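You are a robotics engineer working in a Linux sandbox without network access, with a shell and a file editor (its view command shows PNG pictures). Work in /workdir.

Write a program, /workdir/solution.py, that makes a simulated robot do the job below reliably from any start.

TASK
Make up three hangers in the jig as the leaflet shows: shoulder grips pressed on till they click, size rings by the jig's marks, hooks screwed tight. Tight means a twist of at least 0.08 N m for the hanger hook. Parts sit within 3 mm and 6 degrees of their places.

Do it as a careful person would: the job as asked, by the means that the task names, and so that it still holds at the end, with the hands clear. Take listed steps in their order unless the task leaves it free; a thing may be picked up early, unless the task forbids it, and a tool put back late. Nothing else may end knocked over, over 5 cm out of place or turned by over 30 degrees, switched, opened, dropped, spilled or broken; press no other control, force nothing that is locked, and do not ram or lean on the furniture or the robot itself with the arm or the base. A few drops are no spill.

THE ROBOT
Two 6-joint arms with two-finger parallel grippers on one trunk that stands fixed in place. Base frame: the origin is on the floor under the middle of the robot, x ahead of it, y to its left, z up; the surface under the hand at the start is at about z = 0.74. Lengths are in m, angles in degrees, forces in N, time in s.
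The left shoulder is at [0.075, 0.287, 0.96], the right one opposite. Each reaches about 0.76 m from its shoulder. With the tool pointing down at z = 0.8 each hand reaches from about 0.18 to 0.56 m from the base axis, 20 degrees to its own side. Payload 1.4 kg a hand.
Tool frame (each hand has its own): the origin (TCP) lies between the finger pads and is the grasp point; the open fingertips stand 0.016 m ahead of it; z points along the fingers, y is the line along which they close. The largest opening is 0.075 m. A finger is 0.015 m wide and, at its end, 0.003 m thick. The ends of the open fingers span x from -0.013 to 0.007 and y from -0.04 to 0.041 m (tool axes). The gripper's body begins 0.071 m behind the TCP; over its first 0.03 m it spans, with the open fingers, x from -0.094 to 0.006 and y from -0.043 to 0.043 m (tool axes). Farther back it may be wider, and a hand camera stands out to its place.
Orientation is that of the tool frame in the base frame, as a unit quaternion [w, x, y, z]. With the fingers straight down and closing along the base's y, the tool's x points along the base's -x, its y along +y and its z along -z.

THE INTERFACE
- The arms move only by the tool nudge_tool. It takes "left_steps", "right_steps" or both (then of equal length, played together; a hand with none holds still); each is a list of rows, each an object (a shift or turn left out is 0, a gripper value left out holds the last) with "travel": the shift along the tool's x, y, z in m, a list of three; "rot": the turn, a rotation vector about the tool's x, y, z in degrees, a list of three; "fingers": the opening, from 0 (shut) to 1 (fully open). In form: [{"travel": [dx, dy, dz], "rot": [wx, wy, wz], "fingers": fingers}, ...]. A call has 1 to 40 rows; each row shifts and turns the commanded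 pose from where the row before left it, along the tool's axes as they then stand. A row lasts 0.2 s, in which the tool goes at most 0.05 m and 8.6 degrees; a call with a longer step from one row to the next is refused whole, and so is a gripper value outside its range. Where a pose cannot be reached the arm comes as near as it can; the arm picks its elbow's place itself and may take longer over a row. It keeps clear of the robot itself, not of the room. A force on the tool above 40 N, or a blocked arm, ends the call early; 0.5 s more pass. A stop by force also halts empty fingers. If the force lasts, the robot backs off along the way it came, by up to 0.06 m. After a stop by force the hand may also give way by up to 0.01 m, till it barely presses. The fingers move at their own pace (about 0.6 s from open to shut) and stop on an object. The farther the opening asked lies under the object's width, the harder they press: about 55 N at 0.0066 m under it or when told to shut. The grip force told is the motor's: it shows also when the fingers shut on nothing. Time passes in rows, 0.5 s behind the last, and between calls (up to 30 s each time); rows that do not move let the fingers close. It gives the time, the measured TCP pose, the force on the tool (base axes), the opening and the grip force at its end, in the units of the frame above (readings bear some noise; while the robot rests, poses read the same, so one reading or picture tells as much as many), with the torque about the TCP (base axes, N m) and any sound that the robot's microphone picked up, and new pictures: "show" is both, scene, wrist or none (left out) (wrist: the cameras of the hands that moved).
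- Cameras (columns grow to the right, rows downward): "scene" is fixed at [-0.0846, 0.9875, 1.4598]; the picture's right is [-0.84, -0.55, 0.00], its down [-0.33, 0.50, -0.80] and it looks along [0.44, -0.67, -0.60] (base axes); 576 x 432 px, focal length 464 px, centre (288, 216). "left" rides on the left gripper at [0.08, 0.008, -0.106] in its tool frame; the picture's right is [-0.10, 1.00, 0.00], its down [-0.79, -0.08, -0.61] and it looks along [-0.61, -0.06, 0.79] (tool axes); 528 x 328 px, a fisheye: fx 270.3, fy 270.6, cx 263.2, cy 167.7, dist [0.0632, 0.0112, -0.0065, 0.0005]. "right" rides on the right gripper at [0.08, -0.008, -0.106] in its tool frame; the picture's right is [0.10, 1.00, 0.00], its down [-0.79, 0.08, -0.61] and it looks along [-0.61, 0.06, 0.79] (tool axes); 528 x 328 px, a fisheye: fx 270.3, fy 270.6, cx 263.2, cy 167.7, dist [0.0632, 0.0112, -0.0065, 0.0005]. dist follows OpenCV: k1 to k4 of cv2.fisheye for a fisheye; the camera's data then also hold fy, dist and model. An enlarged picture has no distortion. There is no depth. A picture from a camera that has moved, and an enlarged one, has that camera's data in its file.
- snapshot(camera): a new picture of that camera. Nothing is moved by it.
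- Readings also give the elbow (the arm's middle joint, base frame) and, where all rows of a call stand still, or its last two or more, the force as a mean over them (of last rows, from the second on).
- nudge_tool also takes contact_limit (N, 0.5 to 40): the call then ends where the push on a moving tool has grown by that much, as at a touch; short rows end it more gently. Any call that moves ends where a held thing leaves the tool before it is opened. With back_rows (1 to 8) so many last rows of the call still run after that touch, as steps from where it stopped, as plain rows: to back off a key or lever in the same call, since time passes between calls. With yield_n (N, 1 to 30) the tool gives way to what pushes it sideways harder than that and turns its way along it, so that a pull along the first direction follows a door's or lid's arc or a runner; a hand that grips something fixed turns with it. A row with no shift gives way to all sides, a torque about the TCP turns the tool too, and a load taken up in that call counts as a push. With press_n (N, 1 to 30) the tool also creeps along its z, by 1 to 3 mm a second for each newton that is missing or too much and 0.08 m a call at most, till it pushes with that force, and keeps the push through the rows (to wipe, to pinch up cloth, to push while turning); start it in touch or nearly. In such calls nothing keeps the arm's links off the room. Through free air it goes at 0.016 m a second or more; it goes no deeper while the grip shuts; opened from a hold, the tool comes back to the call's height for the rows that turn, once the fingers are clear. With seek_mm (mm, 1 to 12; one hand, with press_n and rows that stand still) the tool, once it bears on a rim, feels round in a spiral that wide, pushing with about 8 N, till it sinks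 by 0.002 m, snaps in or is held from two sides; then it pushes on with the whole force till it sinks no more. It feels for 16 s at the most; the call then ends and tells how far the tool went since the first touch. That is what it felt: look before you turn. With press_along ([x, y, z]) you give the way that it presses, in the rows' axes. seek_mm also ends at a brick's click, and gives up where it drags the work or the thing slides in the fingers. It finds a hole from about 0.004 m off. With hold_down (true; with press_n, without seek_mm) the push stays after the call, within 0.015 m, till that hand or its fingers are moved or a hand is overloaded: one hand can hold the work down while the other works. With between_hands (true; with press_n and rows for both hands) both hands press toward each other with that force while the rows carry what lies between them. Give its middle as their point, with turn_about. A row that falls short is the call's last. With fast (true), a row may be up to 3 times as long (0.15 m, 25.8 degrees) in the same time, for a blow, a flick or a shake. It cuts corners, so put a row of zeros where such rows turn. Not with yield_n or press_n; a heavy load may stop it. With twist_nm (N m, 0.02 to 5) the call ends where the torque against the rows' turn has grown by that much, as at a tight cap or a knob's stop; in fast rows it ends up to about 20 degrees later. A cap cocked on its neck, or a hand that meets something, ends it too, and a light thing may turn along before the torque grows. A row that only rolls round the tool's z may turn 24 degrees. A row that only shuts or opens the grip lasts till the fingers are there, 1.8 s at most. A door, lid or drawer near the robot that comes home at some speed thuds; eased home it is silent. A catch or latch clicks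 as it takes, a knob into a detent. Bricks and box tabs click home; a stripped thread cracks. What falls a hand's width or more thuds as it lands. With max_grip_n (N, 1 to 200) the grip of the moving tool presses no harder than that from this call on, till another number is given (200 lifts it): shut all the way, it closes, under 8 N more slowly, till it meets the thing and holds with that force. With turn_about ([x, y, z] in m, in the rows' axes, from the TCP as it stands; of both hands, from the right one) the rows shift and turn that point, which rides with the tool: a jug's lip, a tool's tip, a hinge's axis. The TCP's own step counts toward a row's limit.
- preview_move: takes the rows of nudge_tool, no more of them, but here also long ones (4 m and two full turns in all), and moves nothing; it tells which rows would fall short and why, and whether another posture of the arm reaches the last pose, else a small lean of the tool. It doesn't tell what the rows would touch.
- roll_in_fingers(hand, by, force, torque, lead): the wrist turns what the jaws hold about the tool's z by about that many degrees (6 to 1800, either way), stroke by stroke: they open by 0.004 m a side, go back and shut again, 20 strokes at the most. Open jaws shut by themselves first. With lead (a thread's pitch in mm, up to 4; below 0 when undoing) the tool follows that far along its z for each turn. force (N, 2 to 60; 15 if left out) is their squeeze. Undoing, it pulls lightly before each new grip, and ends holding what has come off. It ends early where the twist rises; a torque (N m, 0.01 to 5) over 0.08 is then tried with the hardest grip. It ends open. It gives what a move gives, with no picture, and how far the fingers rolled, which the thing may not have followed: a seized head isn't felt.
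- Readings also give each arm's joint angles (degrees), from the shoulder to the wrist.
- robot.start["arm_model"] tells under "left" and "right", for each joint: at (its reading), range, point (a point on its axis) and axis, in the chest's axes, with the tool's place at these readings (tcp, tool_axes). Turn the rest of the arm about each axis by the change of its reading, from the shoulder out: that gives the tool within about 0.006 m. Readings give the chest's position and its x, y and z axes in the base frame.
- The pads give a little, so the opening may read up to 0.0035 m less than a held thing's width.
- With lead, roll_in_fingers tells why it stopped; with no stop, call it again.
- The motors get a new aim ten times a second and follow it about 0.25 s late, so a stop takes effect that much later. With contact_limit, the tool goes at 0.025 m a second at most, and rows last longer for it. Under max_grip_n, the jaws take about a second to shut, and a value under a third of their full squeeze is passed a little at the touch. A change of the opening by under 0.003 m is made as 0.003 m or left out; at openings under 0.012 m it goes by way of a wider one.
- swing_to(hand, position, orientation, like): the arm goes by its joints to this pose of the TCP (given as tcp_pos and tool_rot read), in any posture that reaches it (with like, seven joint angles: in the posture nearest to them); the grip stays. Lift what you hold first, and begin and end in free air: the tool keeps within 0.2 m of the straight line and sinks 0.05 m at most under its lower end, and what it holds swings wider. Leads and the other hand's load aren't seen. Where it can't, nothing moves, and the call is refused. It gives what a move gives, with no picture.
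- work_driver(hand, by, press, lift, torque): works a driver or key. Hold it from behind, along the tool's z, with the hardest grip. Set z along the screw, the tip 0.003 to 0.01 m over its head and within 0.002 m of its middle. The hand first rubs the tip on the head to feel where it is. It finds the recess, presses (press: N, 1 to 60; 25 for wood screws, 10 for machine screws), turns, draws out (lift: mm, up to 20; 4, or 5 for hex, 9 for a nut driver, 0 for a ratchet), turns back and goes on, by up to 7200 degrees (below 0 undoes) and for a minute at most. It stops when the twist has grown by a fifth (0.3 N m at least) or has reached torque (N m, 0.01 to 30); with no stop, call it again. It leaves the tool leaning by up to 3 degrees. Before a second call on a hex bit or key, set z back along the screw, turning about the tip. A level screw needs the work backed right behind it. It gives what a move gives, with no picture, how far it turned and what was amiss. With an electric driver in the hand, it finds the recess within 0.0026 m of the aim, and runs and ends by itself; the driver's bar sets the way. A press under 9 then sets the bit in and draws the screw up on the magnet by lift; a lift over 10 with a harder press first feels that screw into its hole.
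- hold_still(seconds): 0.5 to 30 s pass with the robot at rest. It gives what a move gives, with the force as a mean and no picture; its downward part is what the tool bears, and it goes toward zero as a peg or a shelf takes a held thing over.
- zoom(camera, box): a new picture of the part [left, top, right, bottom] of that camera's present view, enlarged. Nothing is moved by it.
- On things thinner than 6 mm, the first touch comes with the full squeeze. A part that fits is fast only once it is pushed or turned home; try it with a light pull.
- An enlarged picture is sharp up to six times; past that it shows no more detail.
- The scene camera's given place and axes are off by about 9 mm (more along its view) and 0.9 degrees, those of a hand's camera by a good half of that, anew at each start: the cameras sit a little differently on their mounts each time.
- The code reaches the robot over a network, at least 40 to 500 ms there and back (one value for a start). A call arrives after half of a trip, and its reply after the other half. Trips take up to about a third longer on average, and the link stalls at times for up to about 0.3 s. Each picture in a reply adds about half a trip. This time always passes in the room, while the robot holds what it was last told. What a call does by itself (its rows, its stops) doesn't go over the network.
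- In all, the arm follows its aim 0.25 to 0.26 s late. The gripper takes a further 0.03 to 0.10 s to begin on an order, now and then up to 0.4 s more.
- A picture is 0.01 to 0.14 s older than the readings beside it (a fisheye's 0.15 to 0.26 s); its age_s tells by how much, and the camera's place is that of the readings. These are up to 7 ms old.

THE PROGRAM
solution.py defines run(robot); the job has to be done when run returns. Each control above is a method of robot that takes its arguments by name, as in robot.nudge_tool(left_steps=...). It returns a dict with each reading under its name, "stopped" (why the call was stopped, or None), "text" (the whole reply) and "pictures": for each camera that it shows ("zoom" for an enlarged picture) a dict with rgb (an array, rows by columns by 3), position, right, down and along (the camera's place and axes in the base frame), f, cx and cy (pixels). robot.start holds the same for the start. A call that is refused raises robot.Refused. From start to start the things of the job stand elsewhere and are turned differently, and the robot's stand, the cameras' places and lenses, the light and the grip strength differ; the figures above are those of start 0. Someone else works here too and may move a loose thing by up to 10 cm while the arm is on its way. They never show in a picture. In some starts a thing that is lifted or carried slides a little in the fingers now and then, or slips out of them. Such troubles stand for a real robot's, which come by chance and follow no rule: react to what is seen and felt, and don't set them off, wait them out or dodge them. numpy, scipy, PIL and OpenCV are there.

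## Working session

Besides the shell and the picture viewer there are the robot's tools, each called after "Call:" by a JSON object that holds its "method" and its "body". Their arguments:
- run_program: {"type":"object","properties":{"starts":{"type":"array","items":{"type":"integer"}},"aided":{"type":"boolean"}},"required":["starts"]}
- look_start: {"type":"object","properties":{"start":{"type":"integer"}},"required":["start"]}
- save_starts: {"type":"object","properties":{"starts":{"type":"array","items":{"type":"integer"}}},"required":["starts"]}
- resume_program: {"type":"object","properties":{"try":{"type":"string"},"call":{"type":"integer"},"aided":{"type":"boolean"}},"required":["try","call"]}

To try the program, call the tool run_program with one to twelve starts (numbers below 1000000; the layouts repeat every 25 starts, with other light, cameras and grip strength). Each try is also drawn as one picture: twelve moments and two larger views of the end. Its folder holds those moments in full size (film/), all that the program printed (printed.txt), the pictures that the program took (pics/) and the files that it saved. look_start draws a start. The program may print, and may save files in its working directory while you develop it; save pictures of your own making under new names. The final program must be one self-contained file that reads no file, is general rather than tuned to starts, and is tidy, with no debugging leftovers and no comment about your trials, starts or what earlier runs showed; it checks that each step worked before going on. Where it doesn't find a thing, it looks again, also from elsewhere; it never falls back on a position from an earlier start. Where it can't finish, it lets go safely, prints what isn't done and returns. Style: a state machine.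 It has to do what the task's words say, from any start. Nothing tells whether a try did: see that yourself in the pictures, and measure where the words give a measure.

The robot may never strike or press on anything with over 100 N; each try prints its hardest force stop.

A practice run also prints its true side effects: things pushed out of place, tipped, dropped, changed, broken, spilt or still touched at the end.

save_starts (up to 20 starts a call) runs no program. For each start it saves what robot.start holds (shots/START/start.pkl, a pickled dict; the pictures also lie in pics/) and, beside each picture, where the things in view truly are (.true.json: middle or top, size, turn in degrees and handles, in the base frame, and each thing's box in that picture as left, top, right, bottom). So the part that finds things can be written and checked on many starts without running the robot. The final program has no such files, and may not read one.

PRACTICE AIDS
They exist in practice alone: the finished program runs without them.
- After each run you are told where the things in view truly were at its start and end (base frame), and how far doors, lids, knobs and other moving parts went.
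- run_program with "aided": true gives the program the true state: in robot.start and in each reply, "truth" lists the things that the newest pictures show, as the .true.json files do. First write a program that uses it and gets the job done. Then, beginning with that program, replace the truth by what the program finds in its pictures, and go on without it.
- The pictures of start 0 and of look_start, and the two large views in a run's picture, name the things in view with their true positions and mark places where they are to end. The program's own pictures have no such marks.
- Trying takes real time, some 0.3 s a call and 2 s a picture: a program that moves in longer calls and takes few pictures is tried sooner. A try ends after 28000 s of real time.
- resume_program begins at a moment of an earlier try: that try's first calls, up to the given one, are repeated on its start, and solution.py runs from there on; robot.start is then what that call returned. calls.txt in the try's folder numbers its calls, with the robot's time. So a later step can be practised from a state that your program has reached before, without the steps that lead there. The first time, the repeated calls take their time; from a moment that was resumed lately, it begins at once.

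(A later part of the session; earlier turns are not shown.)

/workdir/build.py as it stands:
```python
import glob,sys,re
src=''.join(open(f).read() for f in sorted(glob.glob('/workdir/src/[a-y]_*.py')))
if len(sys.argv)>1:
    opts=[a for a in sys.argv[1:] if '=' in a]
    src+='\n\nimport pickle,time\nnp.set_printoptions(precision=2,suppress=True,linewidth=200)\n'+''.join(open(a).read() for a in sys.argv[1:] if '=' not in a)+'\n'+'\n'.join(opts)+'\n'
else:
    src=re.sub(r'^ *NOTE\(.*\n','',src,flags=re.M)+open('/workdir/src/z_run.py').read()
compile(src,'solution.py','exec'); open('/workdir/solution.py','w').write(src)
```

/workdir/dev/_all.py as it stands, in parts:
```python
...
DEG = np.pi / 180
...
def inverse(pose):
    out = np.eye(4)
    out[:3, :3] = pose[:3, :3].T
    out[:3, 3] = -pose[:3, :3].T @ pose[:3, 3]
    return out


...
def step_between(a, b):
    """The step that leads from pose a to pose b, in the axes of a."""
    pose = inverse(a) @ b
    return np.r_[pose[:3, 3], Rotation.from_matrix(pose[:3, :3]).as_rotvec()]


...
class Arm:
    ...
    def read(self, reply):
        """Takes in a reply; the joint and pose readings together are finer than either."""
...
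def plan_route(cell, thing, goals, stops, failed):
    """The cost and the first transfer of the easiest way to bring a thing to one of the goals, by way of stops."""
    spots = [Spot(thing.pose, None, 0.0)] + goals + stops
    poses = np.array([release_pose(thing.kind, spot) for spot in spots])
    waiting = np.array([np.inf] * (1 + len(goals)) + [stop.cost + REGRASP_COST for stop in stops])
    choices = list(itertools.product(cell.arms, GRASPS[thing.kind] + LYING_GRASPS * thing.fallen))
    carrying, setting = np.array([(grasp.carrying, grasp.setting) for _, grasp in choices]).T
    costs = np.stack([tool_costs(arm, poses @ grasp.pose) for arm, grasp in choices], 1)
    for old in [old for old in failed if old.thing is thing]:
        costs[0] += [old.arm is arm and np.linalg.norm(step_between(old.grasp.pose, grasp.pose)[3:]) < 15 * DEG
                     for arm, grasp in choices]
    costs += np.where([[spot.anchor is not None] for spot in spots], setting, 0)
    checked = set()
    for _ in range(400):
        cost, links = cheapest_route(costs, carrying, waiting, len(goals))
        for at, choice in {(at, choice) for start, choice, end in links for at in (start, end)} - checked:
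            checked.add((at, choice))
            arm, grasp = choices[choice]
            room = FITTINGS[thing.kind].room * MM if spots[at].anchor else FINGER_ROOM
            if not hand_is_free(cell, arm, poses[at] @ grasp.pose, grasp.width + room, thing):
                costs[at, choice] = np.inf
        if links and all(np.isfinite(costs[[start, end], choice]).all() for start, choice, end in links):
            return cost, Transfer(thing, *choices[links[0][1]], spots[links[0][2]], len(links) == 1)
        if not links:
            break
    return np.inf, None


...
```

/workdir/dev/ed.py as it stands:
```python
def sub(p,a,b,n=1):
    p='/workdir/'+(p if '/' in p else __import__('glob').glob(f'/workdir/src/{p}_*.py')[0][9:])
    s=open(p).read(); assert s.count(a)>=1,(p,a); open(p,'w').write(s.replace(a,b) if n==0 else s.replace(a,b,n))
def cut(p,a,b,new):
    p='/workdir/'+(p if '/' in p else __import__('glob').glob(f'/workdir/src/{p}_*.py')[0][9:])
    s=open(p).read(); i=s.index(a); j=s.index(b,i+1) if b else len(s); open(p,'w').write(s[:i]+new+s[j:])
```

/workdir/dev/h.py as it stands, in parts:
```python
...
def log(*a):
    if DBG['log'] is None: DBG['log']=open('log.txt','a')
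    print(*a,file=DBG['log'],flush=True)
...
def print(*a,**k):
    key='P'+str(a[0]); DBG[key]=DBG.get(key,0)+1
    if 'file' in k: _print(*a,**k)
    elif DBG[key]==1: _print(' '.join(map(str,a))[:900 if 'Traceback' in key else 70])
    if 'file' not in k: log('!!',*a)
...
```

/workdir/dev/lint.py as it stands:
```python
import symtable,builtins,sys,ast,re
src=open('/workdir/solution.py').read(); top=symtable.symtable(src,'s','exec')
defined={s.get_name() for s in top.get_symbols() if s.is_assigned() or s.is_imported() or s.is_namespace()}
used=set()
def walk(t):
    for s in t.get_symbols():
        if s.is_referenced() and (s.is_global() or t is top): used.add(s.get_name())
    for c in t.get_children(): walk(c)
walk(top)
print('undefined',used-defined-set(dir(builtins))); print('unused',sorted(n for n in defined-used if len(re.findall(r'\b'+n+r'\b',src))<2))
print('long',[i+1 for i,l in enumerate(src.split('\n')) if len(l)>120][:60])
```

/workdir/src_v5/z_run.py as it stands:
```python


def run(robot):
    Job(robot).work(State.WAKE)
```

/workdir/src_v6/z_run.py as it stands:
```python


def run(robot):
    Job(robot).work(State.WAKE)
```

```bash
cd /workdir/dev; cat > e151.py <<'EOF'
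from ed import *
sub('h','''    for old in [old for old in failed if old.thing is thing]:
        costs[0] += [old.arm is arm and np.linalg.norm(step_between(old.grasp.pose, grasp.pose)[3:]) < 15 * DEG
                     for arm, grasp in choices]
''','''    for old in [old for old in failed if np.linalg.norm(old.thing.middle - thing.middle) < 0.025]:
        tried = inverse(thing.pose) @ old.thing.pose @ old.grasp.pose
        costs[0] += [old.arm is arm and np.linalg.norm(step_between(tried, grasp.pose)[3:]) < 15 * DEG
                     for arm, grasp in choices]
''')
EOF
python3 e151.py; cd ..; ls runs/045_start80 | grep -v -E '^(o|s|ck)[0-9]' ; ls runs/045_start80/film
```

```text
calls.txt
film
film.png
lens.pkl
log.txt
pics
printed.txt
solution.py
things.pkl
00_0s.png
01_79s.png
02_164s.png
03_260s.png
04_524s.png
05_802s.png
06_1102s.png
07_1510s.png
08_2057s.png
09_2403s.png
10_2805s.png
11_3166s.png
```

View /workdir/runs/045_start80/film.png

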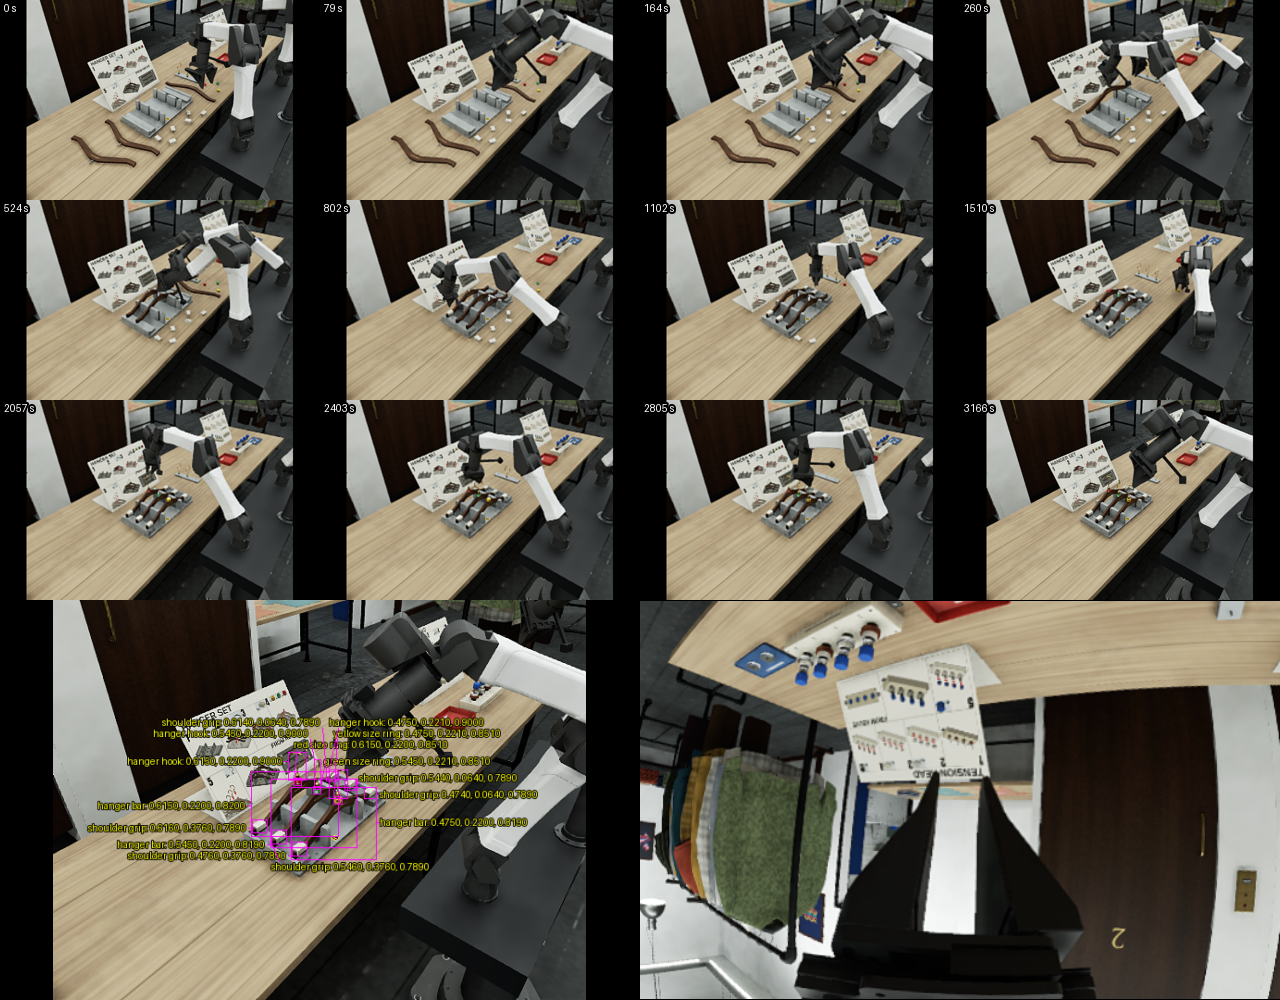

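```bash
cd /workdir; python3 build.py && python3 dev/lint.py; python3 build.py dev/h.py; rm -rf src_v7; cp -r src src_v7
```

```text
undefined set()
unused ['run']
long []
```

Call:
{"method": "run_program", "body": {"starts": [77,79,81,89,90,91,92,93,94,96,101,109]}}

```text
start 77: the program ran to its end; ended at 2976 s after 1772 calls; force stops 0; side effects: none; picture: runs/048_start77/film.png
truly, at the start (base frame, m): hanger bar middle [0.463, 0.593, 0.746], turned -178.0 degrees; red size ring middle [0.456, -0.207, 0.747], turned 18.0 degrees; hanger bar middle [0.483, 0.743, 0.746], turned 178.0 degrees; green size ring middle [0.31, -0.137, 0.747], turned 3.0 degrees; hanger bar middle [0.473, 0.044, 0.746], turned -11.0 degrees; yellow size ring middle [0.331, -0.063, 0.747], turned 1.0 degrees; hanger hook middle [0.696, -0.079, 0.794], turned -86.0 degrees; shoulder grip middle [0.35, 0.441, 0.748], turned 58.0 degrees; shoulder grip middle [0.328, 0.377, 0.748], turned 156.0 degrees; hanger hook middle [0.627, -0.083, 0.794], turned -86.0 degrees; shoulder grip middle [0.287, 0.262, 0.748], turned -64.0 degrees; shoulder grip middle [0.299, 0.325, 0.748], turned 1.0 degrees; hanger hook middle [0.557, -0.088, 0.794], turned -86.0 degrees; shoulder grip middle [0.364, 0.311, 0.748], turned 178.0 degrees; shoulder grip middle [0.325, 0.176, 0.748], turned -104.0 degrees; scrap tray middle [0.47, -0.52, 0.755], turned -90.0 degrees
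truly, at the end (base frame, m): hanger bar middle [0.495, 0.32, 0.819], turned 90.0 degrees; red size ring middle [0.566, 0.32, 0.851], turned 39.0 degrees; hanger bar middle [0.425, 0.321, 0.819], turned 90.0 degrees; green size ring middle [0.495, 0.321, 0.851], turned 38.0 degrees; hanger bar middle [0.565, 0.32, 0.819], turned 90.0 degrees; yellow size ring middle [0.425, 0.321, 0.851], turned 43.0 degrees; hanger hook middle [0.425, 0.32, 0.9], turned -59.0 degrees; shoulder grip middle [0.566, 0.476, 0.789], turned 90.0 degrees; shoulder grip middle [0.564, 0.164, 0.789], turned 90.0 degrees; hanger hook middle [0.495, 0.32, 0.9], turned -162.0 degrees; shoulder grip middle [0.425, 0.477, 0.789], turned -90.0 degrees; shoulder grip middle [0.495, 0.164, 0.789], turned -91.0 degrees; hanger hook middle [0.565, 0.32, 0.9], turned -92.0 degrees; shoulder grip middle [0.425, 0.165, 0.789], turned 90.0 degrees; shoulder grip middle [0.496, 0.476, 0.789], turned -90.0 degrees
All three hangers are made up.
calls 1772 cpu 278 done 15 MB 154

start 79: the program ran to its end; ended at 2487 s after 1714 calls; force stops 0; side effects: none; picture: runs/048_start79/film.png
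truly, at the start (base frame, m): hanger bar middle [0.425, 0.505, 0.746], turned -180.0 degrees; red size ring middle [0.27, -0.212, 0.747], turned -135.0 degrees; hanger bar middle [0.428, 0.632, 0.746], turned 174.0 degrees; green size ring middle [0.298, -0.275, 0.747], turned -67.0 degrees; hanger bar middle [0.434, -0.102, 0.746], turned 4.0 degrees; yellow size ring middle [0.338, -0.212, 0.747], turned 93.0 degrees; hanger hook middle [0.57, -0.212, 0.794], turned -88.0 degrees; shoulder grip middle [0.262, 0.409, 0.748], turned -65.0 degrees; shoulder grip middle [0.256, 0.353, 0.748], turned 132.0 degrees; hanger hook middle [0.5, -0.215, 0.794], turned -88.0 degrees; shoulder grip middle [0.267, 0.255, 0.748], turned -61.0 degrees; shoulder grip middle [0.245, 0.188, 0.748], turned -110.0 degrees; hanger hook middle [0.43, -0.217, 0.794], turned -88.0 degrees; shoulder grip middle [0.294, 0.166, 0.748], turned 108.0 degrees; shoulder grip middle [0.295, -0.003, 0.748], turned 132.0 degrees; hook holder middle [0.5, -0.215, 0.751], turned -88.0 degrees
truly, at the end (base frame, m): hanger bar middle [0.375, 0.22, 0.819], turned 90.0 degrees; red size ring middle [0.515, 0.219, 0.851], turned -121.0 degrees; hanger bar middle [0.445, 0.22, 0.819], turned 90.0 degrees; green size ring middle [0.445, 0.22, 0.851], turned -2.0 degrees; hanger bar middle [0.515, 0.219, 0.819], turned -90.0 degrees; yellow size ring middle [0.375, 0.22, 0.851], turned 100.0 degrees; hanger hook middle [0.445, 0.22, 0.9], turned -98.0 degrees; shoulder grip middle [0.444, 0.064, 0.789], turned 90.0 degrees; shoulder grip middle [0.376, 0.376, 0.789], turned -90.0 degrees; hanger hook middle [0.515, 0.219, 0.9], turned -88.0 degrees; shoulder grip middle [0.514, 0.063, 0.789],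 turned 90.0 degrees; shoulder grip middle [0.374, 0.064, 0.789], turned -90.0 degrees; hanger hook middle [0.375, 0.22, 0.9], turned -86.0 degrees; shoulder grip middle [0.446, 0.376, 0.789], turned -90.0 degrees; shoulder grip middle [0.516, 0.375, 0.789], turned -90.0 degrees
All three hangers are made up.
calls 1714 cpu 297 done 15 MB 154

start 81: the program ran to its end; ended at 2977 s after 1702 calls; force stops 0; side effects: none; picture: runs/048_start81/film.png
truly, at the start (base frame, m): hanger bar middle [0.475, 0.504, 0.746], turned 180.0 degrees; red size ring middle [0.424, -0.312, 0.747], turned -2.0 degrees; hanger bar middle [0.496, 0.642, 0.746], turned -175.0 degrees; green size ring middle [0.349, -0.099, 0.747], turned -63.0 degrees; hanger bar middle [0.568, -0.094, 0.746], turned 4.0 degrees; yellow size ring middle [0.349, -0.186, 0.747], turned -24.0 degrees; hanger hook middle [0.625, -0.216, 0.794], turned -95.0 degrees; shoulder grip middle [0.352, 0.363, 0.748], turned 21.0 degrees; shoulder grip middle [0.353, 0.246, 0.748], turned -110.0 degrees; hanger hook middle [0.555, -0.21, 0.794], turned -95.0 degrees; shoulder grip middle [0.303, 0.245, 0.748], turned -119.0 degrees; shoulder grip middle [0.303, 0.169, 0.748], turned -8.0 degrees; hanger hook middle [0.486, -0.203, 0.794], turned -95.0 degrees; shoulder grip middle [0.356, 0.123, 0.748], turned 176.0 degrees; shoulder grip middle [0.34, -0.008, 0.748], turned 138.0 degrees; scrap tray middle [0.47, -0.62, 0.755], turned -90.0 degrees
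truly, at the end (base frame, m): hanger bar middle [0.565, 0.22, 0.819], turned 90.0 degrees; red size ring middle [0.565, 0.221, 0.851], turned 139.0 degrees; hanger bar middle [0.495, 0.22, 0.819], turned 90.0 degrees; green size ring middle [0.495, 0.22, 0.851], turned -43.0 degrees; hanger bar middle [0.425, 0.219, 0.819], turned 90.0 degrees; yellow size ring middle [0.425, 0.219, 0.851], turned -27.0 degrees; hanger hook middle [0.425, 0.219, 0.9], turned -88.0 degrees; shoulder grip middle [0.496, 0.376, 0.789], turned 90.0 degrees; shoulder grip middle [0.565, 0.064, 0.789], turned -90.0 degrees; hanger hook middle [0.565, 0.22, 0.9], turned -69.0 degrees; shoulder grip middle [0.425, 0.375, 0.789], turned -90.0 degrees; shoulder grip middle [0.565, 0.376, 0.789], turned 90.0 degrees; hanger hook middle [0.495, 0.22, 0.9], turned -89.0 degrees; shoulder grip middle [0.425, 0.063, 0.789], turned -90.0 degrees; shoulder grip middle [0.494, 0.064, 0.789], turned -90.0 degrees
All three hangers are made up.
calls 1702 cpu 275 done 15 MB 154

start 89: the program ran to its end; ended at 2518 s after 1686 calls; force stops 0; side effects: none; picture: runs/048_start89/film.png
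truly, at the start (base frame, m): hanger bar middle [0.429, 0.488, 0.746], turned -179.0 degrees; red size ring middle [0.288, -0.172, 0.747], turned 120.0 degrees; hanger bar middle [0.412, 0.624, 0.746], turned -174.0 degrees; green size ring middle [0.295, -0.26, 0.747], turned -156.0 degrees; hanger bar middle [0.432, -0.072, 0.746], turned 3.0 degrees; yellow size ring middle [0.378, -0.182, 0.747], turned -93.0 degrees; hanger hook middle [0.643, -0.229, 0.794], turned -97.0 degrees; shoulder grip middle [0.293, 0.294, 0.748], turned -23.0 degrees; shoulder grip middle [0.243, 0.238, 0.748], turned -19.0 degrees; hanger hook middle [0.573, -0.22, 0.794], turned -97.0 degrees; shoulder grip middle [0.316, 0.166, 0.748], turned -48.0 degrees; shoulder grip middle [0.252, 0.168, 0.748], turned -179.0 degrees; hanger hook middle [0.504, -0.212, 0.794], turned -97.0 degrees; shoulder grip middle [0.265, 0.09, 0.748], turned -2.0 degrees; shoulder grip middle [0.257, 0.025, 0.748], turned -38.0 degrees; hook holder middle [0.573, -0.22, 0.751], turned -97.0 degrees
truly, at the end (base frame, m): hanger bar middle [0.516, 0.22, 0.82], turned 90.0 degrees; red size ring middle [0.517, 0.22, 0.851], turned 132.0 degrees; hanger bar middle [0.445, 0.219, 0.819], turned 90.0 degrees; green size ring middle [0.445, 0.219, 0.851], turned -88.0 degrees; hanger bar middle [0.375, 0.221, 0.819], turned -90.0 degrees; yellow size ring middle [0.375, 0.22, 0.851], turned -86.0 degrees; hanger hook middle [0.375, 0.22, 0.9], turned -88.0 degrees; shoulder grip middle [0.444, 0.063, 0.789], turned -90.0 degrees; shoulder grip middle [0.376, 0.377, 0.789], turned -91.0 degrees; hanger hook middle [0.519, 0.22, 0.9], turned -76.0 degrees; shoulder grip middle [0.374, 0.065, 0.789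], turned -91.0 degrees; shoulder grip middle [0.446, 0.375, 0.789], turned -91.0 degrees; hanger hook middle [0.445, 0.219, 0.9], turned -85.0 degrees; shoulder grip middle [0.515, 0.064, 0.789], turned 90.0 degrees; shoulder grip middle [0.515, 0.376, 0.789], turned 90.0 degrees
All three hangers are made up.
calls 1686 cpu 276 done 15 MB 155

start 90: the program ran to its end; ended at 2881 s after 1712 calls; force stops 0; side effects: none; picture: runs/048_start90/film.png
truly, at the start (base frame, m): hanger bar middle [0.496, 0.546, 0.746], turned -178.0 degrees; red size ring middle [0.46, -0.104, 0.747], turned -24.0 degrees; hanger bar middle [0.511, 0.679, 0.746], turned 174.0 degrees; green size ring middle [0.407, -0.194, 0.747], turned 108.0 degrees; hanger bar middle [0.528, -0.016, 0.746], turned -1.0 degrees; yellow size ring middle [0.379, -0.097, 0.747], turned -98.0 degrees; hanger hook middle [0.673, -0.153, 0.794], turned -104.0 degrees; shoulder grip middle [0.307, 0.408, 0.748], turned -92.0 degrees; shoulder grip middle [0.36, 0.424, 0.748], turned 78.0 degrees; hanger hook middle [0.605, -0.136, 0.794], turned -104.0 degrees; shoulder grip middle [0.341, 0.329, 0.748], turned -36.0 degrees; shoulder grip middle [0.292, 0.207, 0.748], turned -48.0 degrees; hanger hook middle [0.537, -0.119, 0.794], turned -104.0 degrees; shoulder grip middle [0.363, 0.251, 0.748], turned 132.0 degrees; shoulder grip middle [0.279, 0.108, 0.748], turned -37.0 degrees; hook holder middle [0.605, -0.136, 0.751], turned -104.0 degrees
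truly, at the end (base frame, m): hanger bar middle [0.496, 0.27, 0.82], turned 90.0 degrees; red size ring middle [0.565, 0.271, 0.851], turned 12.0 degrees; hanger bar middle [0.565, 0.271, 0.819], turned 90.0 degrees; green size ring middle [0.497, 0.269, 0.851], turned 132.0 degrees; hanger bar middle [0.425, 0.271, 0.819], turned 90.0 degrees; yellow size ring middle [0.425, 0.271, 0.851], turned -93.0 degrees; hanger hook middle [0.425, 0.271, 0.9], turned -87.0 degrees; shoulder grip middle [0.495, 0.426, 0.789], turned -90.0 degrees; shoulder grip middle [0.566, 0.427, 0.789], turned 90.0 degrees; hanger hook middle [0.498, 0.27, 0.9], turned -57.0 degrees; shoulder grip middle [0.564, 0.115, 0.789], turned -91.0 degrees; shoulder grip middle [0.494, 0.114, 0.789], turned -90.0 degrees; hanger hook middle [0.565, 0.271, 0.9], turned -89.0 degrees; shoulder grip middle [0.424, 0.115, 0.789], turned 90.0 degrees; shoulder grip middle [0.425, 0.427, 0.789], turned 90.0 degrees
PICK: the grip is not where it was
All three hangers are made up.
calls 1712 cpu 272 done 15 MB 154

start 91: the program ran to its end; ended at 3127 s after 1779 calls; force stops 0; side effects: none; picture: runs/048_start91/film.png
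truly, at the start (base frame, m): hanger bar middle [0.425, 0.554, 0.746], turned 180.0 degrees; red size ring middle [0.288, -0.205, 0.747], turned -79.0 degrees; hanger bar middle [0.435, 0.695, 0.746], turned -169.0 degrees; green size ring middle [0.298, -0.137, 0.747], turned -30.0 degrees; hanger bar middle [0.487, -0.038, 0.746], turned 0.0 degrees; yellow size ring middle [0.366, -0.149, 0.747], turned 75.0 degrees; hanger hook middle [0.6, -0.174, 0.794], turned -91.0 degrees; shoulder grip middle [0.293, 0.349, 0.748], turned -44.0 degrees; shoulder grip middle [0.288, 0.442, 0.748], turned 71.0 degrees; hanger hook middle [0.53, -0.173, 0.794], turned -91.0 degrees; shoulder grip middle [0.267, 0.29, 0.748], turned -17.0 degrees; shoulder grip middle [0.293, 0.128, 0.748], turned -89.0 degrees; hanger hook middle [0.46, -0.172, 0.794], turned -91.0 degrees; shoulder grip middle [0.299, 0.196, 0.748], turned -111.0 degrees; shoulder grip middle [0.25, 0.074, 0.748], turned 118.0 degrees; hook holder middle [0.53, -0.173, 0.751], turned -91.0 degrees
truly, at the end (base frame, m): hanger bar middle [0.445, 0.27, 0.819], turned 90.0 degrees; red size ring middle [0.516, 0.27, 0.851], turned -62.0 degrees; hanger bar middle [0.375, 0.27, 0.819], turned 90.0 degrees; green size ring middle [0.445, 0.271, 0.851], turned -28.0 degrees; hanger bar middle [0.515, 0.27, 0.819], turned -90.0 degrees; yellow size ring middle [0.376, 0.271, 0.851], turned 65.0 degrees; hanger hook middle [0.375, 0.27, 0.9], turned -100.0 degrees; shoulder grip middle [0.374, 0.114, 0.789], turned -90.0 degrees; shoulder grip middle [0.444, 0.114, 0.789], turned 89.0 degrees; hanger hook middle [0.445, 0.27, 0.9], turned -74.0 degrees; shoulder grip middle [0.515, 0.114, 0.789], turned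 -89.0 degrees; shoulder grip middle [0.516, 0.426, 0.789], turned -90.0 degrees; hanger hook middle [0.515, 0.27, 0.9], turned 0.0 degrees; shoulder grip middle [0.376, 0.426, 0.789], turned 90.0 degrees; shoulder grip middle [0.446, 0.426, 0.789], turned -90.0 degrees; scrap tray middle [0.42, -0.57, 0.755], turned -90.0 degrees
All three hangers are made up.
calls 1779 cpu 321 done 15 MB 155

start 92: the program ran to its end; ended at 2817 s after 1648 calls; force stops 0; side effects: none; picture: runs/048_start92/film.png
truly, at the start (base frame, m): hanger bar middle [0.425, 0.504, 0.746], turned 180.0 degrees; red size ring middle [0.331, -0.249, 0.747], turned 164.0 degrees; hanger bar middle [0.414, 0.653, 0.746], turned -171.0 degrees; green size ring middle [0.276, -0.183, 0.747], turned -156.0 degrees; hanger bar middle [0.449, -0.082, 0.746], turned -3.0 degrees; yellow size ring middle [0.377, -0.212, 0.747], turned -138.0 degrees; hanger hook middle [0.585, -0.213, 0.794], turned -102.0 degrees; shoulder grip middle [0.321, 0.4, 0.748], turned 140.0 degrees; shoulder grip middle [0.301, 0.325, 0.748], turned -75.0 degrees; hanger hook middle [0.517, -0.198, 0.794], turned -102.0 degrees; shoulder grip middle [0.234, 0.272, 0.748], turned -83.0 degrees; shoulder grip middle [0.302, 0.217, 0.748], turned -155.0 degrees; hanger hook middle [0.448, -0.184, 0.794], turned -102.0 degrees; shoulder grip middle [0.304, 0.144, 0.748], turned 7.0 degrees; shoulder grip middle [0.273, 0.044, 0.748], turned 63.0 degrees; scrap tray middle [0.42, -0.62, 0.755], turned -90.0 degrees
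truly, at the end (base frame, m): hanger bar middle [0.515, 0.219, 0.819], turned 90.0 degrees; red size ring middle [0.515, 0.219, 0.851], turned 180.0 degrees; hanger bar middle [0.445, 0.22, 0.819], turned 90.0 degrees; green size ring middle [0.445, 0.221, 0.851], turned -117.0 degrees; hanger bar middle [0.375, 0.22, 0.819], turned 90.0 degrees; yellow size ring middle [0.376, 0.22, 0.851], turned -121.0 degrees; hanger hook middle [0.375, 0.22, 0.9], turned -100.0 degrees; shoulder grip middle [0.375, 0.064, 0.789], turned 89.0 degrees; shoulder grip middle [0.446, 0.376, 0.789], turned -90.0 degrees; hanger hook middle [0.515, 0.219, 0.9], turned -85.0 degrees; shoulder grip middle [0.444, 0.064, 0.789], turned -90.0 degrees; shoulder grip middle [0.514, 0.063, 0.789], turned -91.0 degrees; hanger hook middle [0.445, 0.22, 0.9], turned -101.0 degrees; shoulder grip middle [0.376, 0.376, 0.789], turned 90.0 degrees; shoulder grip middle [0.515, 0.375, 0.789], turned -90.0 degrees
CHOOSE: no arm can bring a grip to its place
All three hangers are made up.
calls 1648 cpu 317 done 15 MB 154

start 93: the program ran to its end; ended at 2648 s after 1611 calls; force stops 0; side effects: none; picture: runs/048_start93/film.png
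truly, at the start (base frame, m): hanger bar middle [0.425, 0.504, 0.746], turned 180.0 degrees; red size ring middle [0.402, -0.175, 0.747], turned 12.0 degrees; hanger bar middle [0.472, 0.647, 0.746], turned 173.0 degrees; green size ring middle [0.27, -0.13, 0.747], turned -91.0 degrees; hanger bar middle [0.432, -0.047, 0.746], turned -2.0 degrees; yellow size ring middle [0.422, -0.261, 0.747], turned -166.0 degrees; hanger hook middle [0.624, -0.197, 0.794], turned -100.0 degrees; shoulder grip middle [0.25, 0.421, 0.748], turned -110.0 degrees; shoulder grip middle [0.281, 0.339, 0.748], turned -177.0 degrees; hanger hook middle [0.555, -0.184, 0.794], turned -100.0 degrees; shoulder grip middle [0.327, 0.104, 0.748], turned -85.0 degrees; shoulder grip middle [0.275, 0.115, 0.748], turned 52.0 degrees; hanger hook middle [0.487, -0.172, 0.794], turned -100.0 degrees; shoulder grip middle [0.241, 0.193, 0.748], turned 153.0 degrees; shoulder grip middle [0.318, 0.04, 0.748], turned -92.0 degrees; scrap tray middle [0.42, -0.62, 0.755], turned -90.0 degrees
truly, at the end (base frame, m): hanger bar middle [0.515, 0.22, 0.819], turned 90.0 degrees; red size ring middle [0.515, 0.22, 0.851], turned 7.0 degrees; hanger bar middle [0.445, 0.22, 0.819], turned 90.0 degrees; green size ring middle [0.445, 0.221, 0.851], turned -22.0 degrees; hanger bar middle [0.376, 0.219, 0.82], turned 90.0 degrees; yellow size ring middle [0.377, 0.219, 0.851], turned -165.0 degrees; hanger hook middle [0.379, 0.219, 0.9], turned -87.0 degrees; shoulder grip middle [0.446, 0.376, 0.789], turned -90.0 degrees; shoulder grip middle [0.444, 0.064, 0.789], turned 90.0 degrees; hanger hook middle [0.515, 0.22, 0.9], turned -90.0 degrees; shoulder grip middle [0.375, 0.063, 0.789],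 turned -90.0 degrees; shoulder grip middle [0.516, 0.376, 0.789], turned -91.0 degrees; hanger hook middle [0.445, 0.22, 0.9], turned -103.0 degrees; shoulder grip middle [0.375, 0.375, 0.789], turned 90.0 degrees; shoulder grip middle [0.514, 0.064, 0.789], turned -90.0 degrees
All three hangers are made up.
calls 1611 cpu 344 done 15 MB 154

start 94: the program ran to its end; ended at 2767 s after 1758 calls; force stops 0; side effects: none; picture: runs/048_start94/film.png
truly, at the start (base frame, m): hanger bar middle [0.551, 0.537, 0.746], turned -179.0 degrees; red size ring middle [0.285, -0.173, 0.747], turned -175.0 degrees; hanger bar middle [0.565, 0.691, 0.746], turned 174.0 degrees; green size ring middle [0.43, -0.256, 0.747], turned 81.0 degrees; hanger bar middle [0.461, -0.01, 0.746], turned -5.0 degrees; yellow size ring middle [0.391, -0.184, 0.747], turned 102.0 degrees; hanger hook middle [0.625, -0.12, 0.794], turned -84.0 degrees; shoulder grip middle [0.356, 0.412, 0.748], turned 104.0 degrees; shoulder grip middle [0.31, 0.386, 0.748], turned -174.0 degrees; hanger hook middle [0.555, -0.127, 0.794], turned -84.0 degrees; shoulder grip middle [0.349, 0.341, 0.748], turned -165.0 degrees; shoulder grip middle [0.35, 0.292, 0.748], turned -171.0 degrees; hanger hook middle [0.486, -0.134, 0.794], turned -84.0 degrees; shoulder grip middle [0.318, 0.21, 0.748], turned 113.0 degrees; shoulder grip middle [0.322, 0.15, 0.748], turned 170.0 degrees; hook holder middle [0.555, -0.127, 0.751], turned -84.0 degrees
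truly, at the end (base frame, m): hanger bar middle [0.565, 0.27, 0.819], turned 90.0 degrees; red size ring middle [0.565, 0.27, 0.851], turned -112.0 degrees; hanger bar middle [0.495, 0.27, 0.819], turned 90.0 degrees; green size ring middle [0.494, 0.271, 0.851], turned 73.0 degrees; hanger bar middle [0.425, 0.27, 0.819], turned 90.0 degrees; yellow size ring middle [0.424, 0.27, 0.851], turned 122.0 degrees; hanger hook middle [0.495, 0.27, 0.9], turned -73.0 degrees; shoulder grip middle [0.565, 0.114, 0.789], turned 90.0 degrees; shoulder grip middle [0.494, 0.114, 0.789], turned 90.0 degrees; hanger hook middle [0.425, 0.27, 0.9], turned -92.0 degrees; shoulder grip middle [0.424, 0.114, 0.789], turned -90.0 degrees; shoulder grip middle [0.426, 0.426, 0.789], turned -90.0 degrees; hanger hook middle [0.565, 0.27, 0.9], turned 1.0 degrees; shoulder grip middle [0.496, 0.426, 0.789], turned 90.0 degrees; shoulder grip middle [0.566, 0.426, 0.789], turned -90.0 degrees
All three hangers are made up.
calls 1758 cpu 256 done 15 MB 154

start 96: the program ran to its end; ended at 2928 s after 1844 calls; force stops 0; side effects: none; picture: runs/048_start96/film.png
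truly, at the start (base frame, m): hanger bar middle [0.512, 0.59, 0.746], turned 176.0 degrees; red size ring middle [0.292, -0.04, 0.747], turned -67.0 degrees; hanger bar middle [0.495, 0.753, 0.746], turned -167.0 degrees; green size ring middle [0.336, -0.032, 0.747], turned -61.0 degrees; hanger bar middle [0.486, 0.049, 0.746], turned 0.0 degrees; yellow size ring middle [0.421, -0.048, 0.747], turned -7.0 degrees; shoulder grip middle [0.347, 0.485, 0.748], turned 92.0 degrees; shoulder grip middle [0.28, 0.491, 0.748], turned -48.0 degrees; hanger hook middle [0.549, -0.066, 0.794], turned -83.0 degrees; shoulder grip middle [0.314, 0.356, 0.748], turned 136.0 degrees; shoulder grip middle [0.348, 0.297, 0.748], turned -156.0 degrees; hanger hook middle [0.48, -0.074, 0.794], turned -83.0 degrees; shoulder grip middle [0.334, 0.151, 0.748], turned -50.0 degrees; shoulder grip middle [0.341, 0.227, 0.748], turned -43.0 degrees; scrap tray middle [0.47, -0.52, 0.755], turned -90.0 degrees; hook holder middle [0.549, -0.066, 0.751], turned -83.0 degrees
truly, at the end (base frame, m): hanger bar middle [0.426, 0.319, 0.82], turned 90.0 degrees; red size ring middle [0.563, 0.319, 0.851], turned -1.0 degrees; hanger bar middle [0.495, 0.32, 0.819], turned 90.0 degrees; green size ring middle [0.495, 0.32, 0.851], turned -57.0 degrees; hanger bar middle [0.564, 0.319, 0.82], turned -90.0 degrees; yellow size ring middle [0.426, 0.319, 0.851], turned 69.0 degrees; hanger hook middle [0.428, 0.319, 0.9], turned -61.0 degrees; shoulder grip middle [0.566, 0.475, 0.789], turned 90.0 degrees; shoulder grip middle [0.494, 0.164, 0.789], turned -90.0 degrees; hanger hook middle [0.495, 0.32, 0.9], turned -89.0 degrees; shoulder grip middle [0.425, 0.163, 0.789], turned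 90.0 degrees; shoulder grip middle [0.496, 0.476, 0.789], turned -90.0 degrees; hanger hook middle [0.561, 0.319, 0.9], turned -91.0 degrees; shoulder grip middle [0.566, 0.163, 0.789], turned -90.0 degrees; shoulder grip middle [0.425, 0.475, 0.789], turned 90.0 degrees
DELIVER: the grip slipped out of the fingers
DELIVER: the ring slipped out of the fingers
All three hangers are made up.
calls 1844 cpu 274 done 15 MB 154

start 101: the program ran to its end; ended at 3278 s after 1945 calls; force stops 0; side effects: none; picture: runs/048_start101/film.png
truly, at the start (base frame, m): hanger bar middle [0.6, 0.349, 0.746], turned -178.0 degrees; red size ring middle [0.446, -0.389, 0.747], turned 17.0 degrees; hanger bar middle [0.578, 0.48, 0.746], turned 179.0 degrees; green size ring middle [0.392, -0.306, 0.747], turned 146.0 degrees; hanger bar middle [0.573, -0.203, 0.746], turned -1.0 degrees; yellow size ring middle [0.512, -0.426, 0.747], turned -67.0 degrees; hanger hook middle [0.648, -0.313, 0.794], turned -91.0 degrees; shoulder grip middle [0.385, 0.252, 0.748], turned -84.0 degrees; shoulder grip middle [0.436, 0.238, 0.748], turned 166.0 degrees; hanger hook middle [0.578, -0.312, 0.794], turned -91.0 degrees; shoulder grip middle [0.443, 0.091, 0.748], turned -126.0 degrees; shoulder grip middle [0.376, 0.093, 0.748], turned -49.0 degrees; hanger hook middle [0.508, -0.312, 0.794], turned -91.0 degrees; shoulder grip middle [0.406, 0.028, 0.748], turned 171.0 degrees; shoulder grip middle [0.397, -0.022, 0.748], turned 70.0 degrees; hook holder middle [0.578, -0.312, 0.751], turned -91.0 degrees
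truly, at the end (base frame, m): hanger bar middle [0.595, 0.07, 0.82], turned 90.0 degrees; red size ring middle [0.665, 0.069, 0.851], turned 156.0 degrees; hanger bar middle [0.665, 0.07, 0.819], turned 90.0 degrees; green size ring middle [0.595, 0.07, 0.851], turned 147.0 degrees; hanger bar middle [0.525, 0.07, 0.819], turned 90.0 degrees; yellow size ring middle [0.525, 0.071, 0.851], turned -23.0 degrees; hanger hook middle [0.525, 0.07, 0.9], turned -91.0 degrees; shoulder grip middle [0.526, 0.226, 0.789], turned -90.0 degrees; shoulder grip middle [0.595, -0.086, 0.789], turned 91.0 degrees; hanger hook middle [0.665, 0.07, 0.9], turned -105.0 degrees; shoulder grip middle [0.524, -0.086, 0.789], turned -91.0 degrees; shoulder grip middle [0.665, -0.086, 0.789], turned -90.0 degrees; hanger hook middle [0.593, 0.07, 0.9], turned -138.0 degrees; shoulder grip middle [0.596, 0.226, 0.789], turned -91.0 degrees; shoulder grip middle [0.665, 0.226, 0.789], turned 90.0 degrees
truly, parts that move: green mailer right inner wall turns from 90 (shut) to 0 (open) degrees: -0 at the start, -0 to -0 on the way, -0 at the end
PICK: the bar slipped out of the fingers
All three hangers are made up.
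calls 1945 cpu 293 done 15 MB 154

start 109: the program ran to its end; ended at 3459 s after 2012 calls; force stops 0; side effects: none; picture: runs/048_start109/film.png
truly, at the start (base frame, m): hanger bar middle [0.557, 0.44, 0.746], turned 178.0 degrees; red size ring middle [0.392, -0.223, 0.747], turned -18.0 degrees; hanger bar middle [0.595, 0.58, 0.746], turned 178.0 degrees; green size ring middle [0.459, -0.339, 0.747], turned -161.0 degrees; hanger bar middle [0.573, -0.11, 0.746], turned 0.0 degrees; yellow size ring middle [0.559, -0.188, 0.747], turned -166.0 degrees; hanger hook middle [0.636, -0.241, 0.794], turned -88.0 degrees; shoulder grip middle [0.442, 0.282, 0.748], turned 28.0 degrees; shoulder grip middle [0.395, 0.197, 0.748], turned -147.0 degrees; hanger hook middle [0.566, -0.244, 0.794], turned -88.0 degrees; shoulder grip middle [0.469, 0.204, 0.748], turned 70.0 degrees; shoulder grip middle [0.442, 0.114, 0.748], turned 35.0 degrees; hanger hook middle [0.496, -0.246, 0.794], turned -88.0 degrees; shoulder grip middle [0.397, 0.062, 0.748], turned 11.0 degrees; shoulder grip middle [0.432, 0.0, 0.748], turned 172.0 degrees; hook holder middle [0.566, -0.244, 0.751], turned -88.0 degrees
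truly, at the end (base frame, m): hanger bar middle [0.665, 0.169, 0.819], turned 90.0 degrees; red size ring middle [0.665, 0.169, 0.851], turned -18.0 degrees; hanger bar middle [0.595, 0.169, 0.819], turned 90.0 degrees; green size ring middle [0.595, 0.168, 0.851], turned -43.0 degrees; hanger bar middle [0.525, 0.17, 0.819], turned 90.0 degrees; yellow size ring middle [0.526, 0.17, 0.851], turned -166.0 degrees; hanger hook middle [0.595, 0.169, 0.9], turned -87.0 degrees; shoulder grip middle [0.524, 0.014, 0.789], turned 90.0 degrees; shoulder grip middle [0.595, 0.013, 0.789], turned -90.0 degrees; hanger hook middle [0.525, 0.17, 0.9], turned -103.0 degrees; shoulder grip middle [0.664, 0.013, 0.789], turned 90.0 degrees; shoulder grip middle [0.666, 0.325, 0.789], turned 90.0 degrees; hanger hook middle [0.665, 0.169, 0.9], turned 178.0 degrees; shoulder grip middle [0.595, 0.325, 0.789], turned 90.0 degrees; shoulder grip middle [0.526, 0.326, 0.789], turned -91.0 degrees
All three hangers are made up.
calls 2012 cpu 384 done 15 MB 154
```

```bash
cd /workdir; ls shots | head -3; ls shots/*/pics | head; python3 - <<'EOF'
import json,glob
f=sorted(glob.glob('/workdir/start0/pics/*.json'))
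print(f)
for x in f:
    if 'true' in x and 'scene' in x: print(open(x).read()[:2500])
EOF
cat runs/048_start89/printed.txt | cut -c1-300 | tail -5; awk '/^FASTEN.*hook of the far/{f=1} /^CHOOSE/{if(f)exit} f' runs/048_start89/log.txt | grep -v turned | cut -c1-120 | tail -32
```

```text
0
1
10
shots/0/pics:
000_left.json
000_left.png
000_left.true.json
000_right.json
000_right.png
000_right.true.json
000_scene.json
000_scene.png
000_scene.true.json
['/workdir/start0/pics/000_left.json', '/workdir/start0/pics/000_right.json', '/workdir/start0/pics/000_scene.json']
All three hangers are made up.
calls 1686 cpu 276 done 15 MB 155
  o491 c1004 l jig 0.88/691/0.90/1 | 0.6 0.4 -0.1 0.0 -0.0 0.1
  o492 c1005 l bar 0.94/216/0.92/1 | 0.5 -0.1 -0.0 -0.0 -1.0 -0.2
  o493 c1005 l hook 0.87/272/0.97/0 | -0.0 0.3 -0.4 -0.1 0.1 0.6
  depth -0.0 0.3 3.6 -0.1 -0.1 -119.2
  o494 c1025 l jig 0.89/692/0.92/1 | -0.1 0.6 -0.1 0.0 -0.0 -0.0
  o495 c1026 l bar 0.94/214/0.94/1 | 0.5 -0.5 0.0 -0.0 -0.9 -0.0
  o496 c1026 l hook 0.86/272/0.97/0 | -0.2 -0.0 -0.2 -0.3 -0.0 1.5
  depth -0.2 -0.0 3.5 -0.3 0.1 61.7
  o497 c1048 l jig 0.88/691/0.90/2 | 0.3 0.9 0.1 0.0 -0.0 -0.1
  o498 c1049 l bar 0.95/222/0.94/0 | 0.3 -0.3 0.0 0.0 -0.4 -0.0
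  o499 c1049 l hook 0.88/269/0.96/0 | -0.0 0.3 -0.6 -0.2 0.1 0.8
  depth -0.0 0.3 2.8 -0.2 -0.1 -119.0
  o500 c1070 l jig 0.89/691/0.91/0 | 0.3 -0.3 -0.0 -0.0 -0.0 0.0
  o501 c1071 l bar 0.92/222/0.92/0 | 0.0 -0.2 -0.1 0.0 -0.4 -0.0
  o502 c1071 l hook 0.85/265/0.97/0 | -0.1 0.2 -0.2 -0.3 0.1 1.2
  depth -0.1 0.2 2.6 -0.2 0.2 61.4
  o503 c1092 l jig 0.89/691/0.90/1 | 0.3 -0.4 -0.2 -0.0 -0.0 -0.1
  o504 c1093 l bar 0.93/220/0.92/1 | -0.1 -0.4 -0.1 0.0 -0.3 -0.1
  o505 c1093 l hook 0.88/268/0.92/0 | -0.1 0.1 -0.4 -0.2 -0.0 0.4
  depth -0.1 0.1 2.2 -0.1 -0.2 -119.4
  o506 c1116 l jig 0.90/691/0.88/0 | 0.1 0.3 0.1 -0.0 -0.0 0.0
  o507 c1117 l bar 0.93/220/0.92/1 | 0.6 -0.2 0.0 -0.0 -0.9 -0.2
  o508 c1117 l hook 0.86/271/0.92/0 | -0.1 0.1 -0.3 -0.3 -0.0 1.8
  depth -0.2 0.1 1.9 -0.3 0.1 62.0
  o509 c1139 l jig 0.89/692/0.93/0 | 0.0 0.1 -0.2 -0.0 -0.0 0.0
  o510 c1140 l bar 0.93/220/0.92/1 | -0.1 -0.4 0.0 0.0 -0.3 -0.0
  o511 c1140 l hook 0.85/267/0.90/0 | -0.3 0.2 -0.5 -0.1 0.1 0.3
  depth -0.3 0.2 1.4 -0.2 -0.1 -119.5
  o512 c1160 l jig 0.88/692/0.93/0 | 0.2 0.1 -0.1 -0.0 -0.0 0.0
  o513 c1161 l bar 0.94/198/0.97/2 | -0.7 -0.1 -0.0 0.1 1.8 -0.0
  o514 c1161 l hook 0.88/274/0.88/5 | -0.5 0.3 -0.1 1.3 0.1 42.7
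  depth -0.5 0.3 1.4 0.0 0.1 102.9
```

View /workdir/start0/pics/000_scene.png

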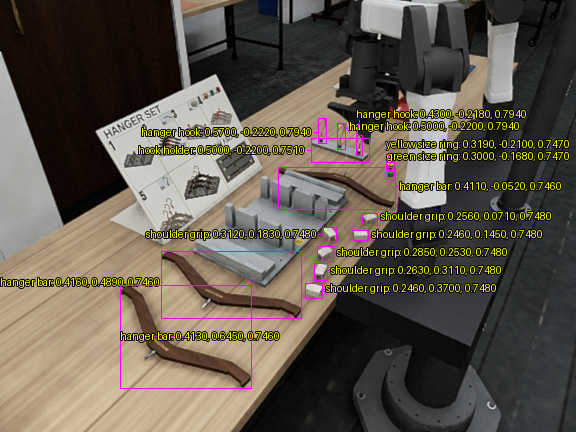

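```bash
cd /workdir; cat > dev/t152.py <<'EOF'
import glob,re,numpy as np
rows=[]
for d in sorted(glob.glob('/workdir/runs/04[58]_start*')):
    L=open(d+'/log.txt').read()
    out=[]
    for m in re.finditer(r'^FASTEN[^\n]*hook of the (\w+)[^\n]*\n(.*?)^(?=CHOOSE|RECOVER)',L,re.S|re.M):
        b=m.group(2)
        dep=np.array([[float(x) for x in l.split()[1:]] for l in b.split('\n') if l.startswith('  depth')])
        bars=np.array([[float(x) for x in l.split('|')[1].split()] for l in b.split('\n') if ' bar ' in l and '|' in l])
        turns=-((dep[:-1,5]-dep[1:,5]+20)%360-20).sum()
        out.append(f'{m.group(1)[0]} {dep[0,5]:5.0f}>{dep[-1,5]:5.0f} n{len(dep):2d} T{turns:6.0f} z{dep[-1,2]:.1f} L{bars[-1,4]:5.1f} x{bars[-1,0]:5.1f}')
    print(d[-6:].strip('art'),' | '.join(out))
EOF
python3 dev/t152.py
```

```text
75 f    90>   91 n 9 T -1440 z1.1 L -0.3 x -0.8 | m    54>   54 n10 T -1440 z0.6 L -0.4 x -0.0 | n    95>   95 n10 T -1440 z0.9 L -0.3 x -0.0
76 f    81>   81 n13 T -1800 z0.4 L  0.8 x  0.3 | m    46>   46 n10 T -1440 z0.5 L -1.4 x  1.8 | n    81>   81 n 9 T -1440 z1.5 L -0.2 x  1.8
78 f   112>  113 n10 T -1440 z1.3 L -0.4 x -0.1 | m    96>   98 n10 T -1439 z0.7 L  0.6 x -1.6 | n   118>  118 n10 T -1440 z1.0 L  1.6 x -1.3
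80 f    33>   32 n10 T -1441 z0.4 L -0.6 x -0.1 | m   118>  118 n10 T -1440 z1.1 L -0.4 x  0.5 | n  -128> -129 n10 T -1441 z1.3 L -0.2 x  0.1
82 f   104>  104 n 9 T -1440 z1.1 L -0.4 x  0.4 | m    88>   88 n10 T -1440 z1.4 L -0.5 x  0.6 | n    70>   71 n10 T -1440 z0.9 L -0.4 x  0.5
83 f    89>   87 n10 T -1441 z1.2 L -0.2 x -0.5 | m    75>   74 n10 T -1440 z2.0 L -2.4 x  0.9 | n   128>  126 n10 T -1442 z0.7 L -0.3 x  0.4
84 f    -2>   -2 n10 T -1440 z0.9 L -0.6 x  0.8 | m    92>   93 n 9 T -1439 z1.1 L -0.6 x  1.0 | n  -135> -134 n10 T -1440 z0.8 L -1.1 x  1.1
85 f   126>  125 n10 T -1441 z1.9 L -0.2 x  3.5 | m    94>   94 n 9 T -1439 z0.9 L -0.4 x  0.2 | n   104>  105 n10 T -1438 z1.6 L -0.4 x  0.3
86 f   112>  113 n10 T -1440 z1.3 L -0.5 x  0.5 | m    88>   88 n 9 T -1440 z1.6 L -0.5 x  0.3 | n   149>  151 n10 T -1439 z1.0 L -0.3 x  0.2
87 f   110>  109 n 9 T -1440 z1.1 L -0.5 x  0.5 | m   112>  110 n 9 T -1442 z1.3 L -0.4 x  0.1 | n   122>  124 n10 T -1439 z0.7 L  0.2 x -0.0
88 f   101>  101 n10 T -1440 z1.2 L  1.4 x -0.5 | m   112>  112 n10 T -1440 z0.7 L  1.3 x -0.6 | n    94>   96 n 9 T -1438 z1.2 L  1.4 x -0.5
95 f   114>  115 n10 T -1439 z1.4 L -0.4 x  0.1 | m    90>   95 n 9 T -1436 z1.2 L -0.3 x  0.2 | n    94>   94 n10 T -1440 z1.4 L -0.3 x  0.7
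101 f    79>   79 n10 T -1440 z0.6 L -1.5 x  1.2 | m    44>   45 n10 T -1439 z0.6 L -1.9 x  1.6 | n    91>   91 n10 T -1440 z1.0 L -0.4 x  0.6
109 f    -2>   -2 n10 T -1440 z0.6 L -2.0 x  1.8 | m    94>   94 n10 T -1440 z1.0 L -0.6 x  0.7 | n    78>   79 n10 T -1440 z1.1 L -0.4 x  0.6
77 f    90>   90 n10 T -1440 z0.9 L -0.3 x  0.3 | m    21>   19 n10 T -1442 z1.8 L -0.3 x  0.4 | n   123>  124 n10 T -1439 z1.1 L -0.4 x  0.1
79 f    95>   95 n 9 T -1440 z1.5 L -0.3 x  0.2 | m    85>   85 n 9 T -1440 z1.1 L -0.5 x  0.5 | n    96>   96 n10 T -1440 z1.5 L -0.4 x  0.3
81 f   111>  111 n10 T -1440 z1.3 L -0.4 x -0.3 | m    93>   88 n 9 T -1445 z0.4 L -0.3 x -0.1 | n    94>   94 n 9 T -1440 z1.2 L -0.2 x  0.0
89 f   102>  103 n10 T -1439 z1.4 L  1.8 x -0.7 | m    94>   95 n10 T -1440 z1.6 L -0.3 x  0.4 | n    91>   92 n10 T -1439 z1.6 L -0.3 x  0.1
90 f    93>   94 n 9 T -1439 z1.2 L -0.4 x  0.3 | m   124>  125 n10 T -1439 z1.4 L  1.2 x -0.5 | n    96>   95 n 9 T -1441 z1.4 L -0.3 x  0.2
91 f  -178> -178 n10 T -1440 z1.4 L -0.3 x  0.5 | m   109>  110 n10 T -1440 z1.3 L -0.4 x  0.1 | n    84>   83 n10 T -1442 z1.4 L -0.3 x  0.3
92 f    96>   96 n 9 T -1440 z1.2 L -0.3 x -0.0 | m    81>   81 n10 T -1440 z1.0 L -0.4 x  0.4 | n    82>   81 n 9 T -1440 z1.4 L -0.3 x  0.3
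93 f    92>   92 n 9 T -1440 z0.6 L -0.3 x  0.2 | m    78>   78 n10 T -1440 z0.9 L -0.4 x  0.1 | n    95>   95 n10 T -1440 z0.8 L  1.8 x -2.9
94 f   179>  179 n10 T -1440 z1.1 L -0.4 x  0.4 | m   106>  107 n10 T -1439 z1.8 L -0.5 x  0.4 | n    89>   88 n10 T -1441 z1.3 L -0.3 x  0.4
96 f    90>   91 n10 T -1440 z1.6 L -2.7 x  1.7 | m    96>   93 n10 T -1443 z0.9 L -0.3 x  0.1 | n   120>  119 n10 T -1440 z1.1 L  1.5 x -0.3
```

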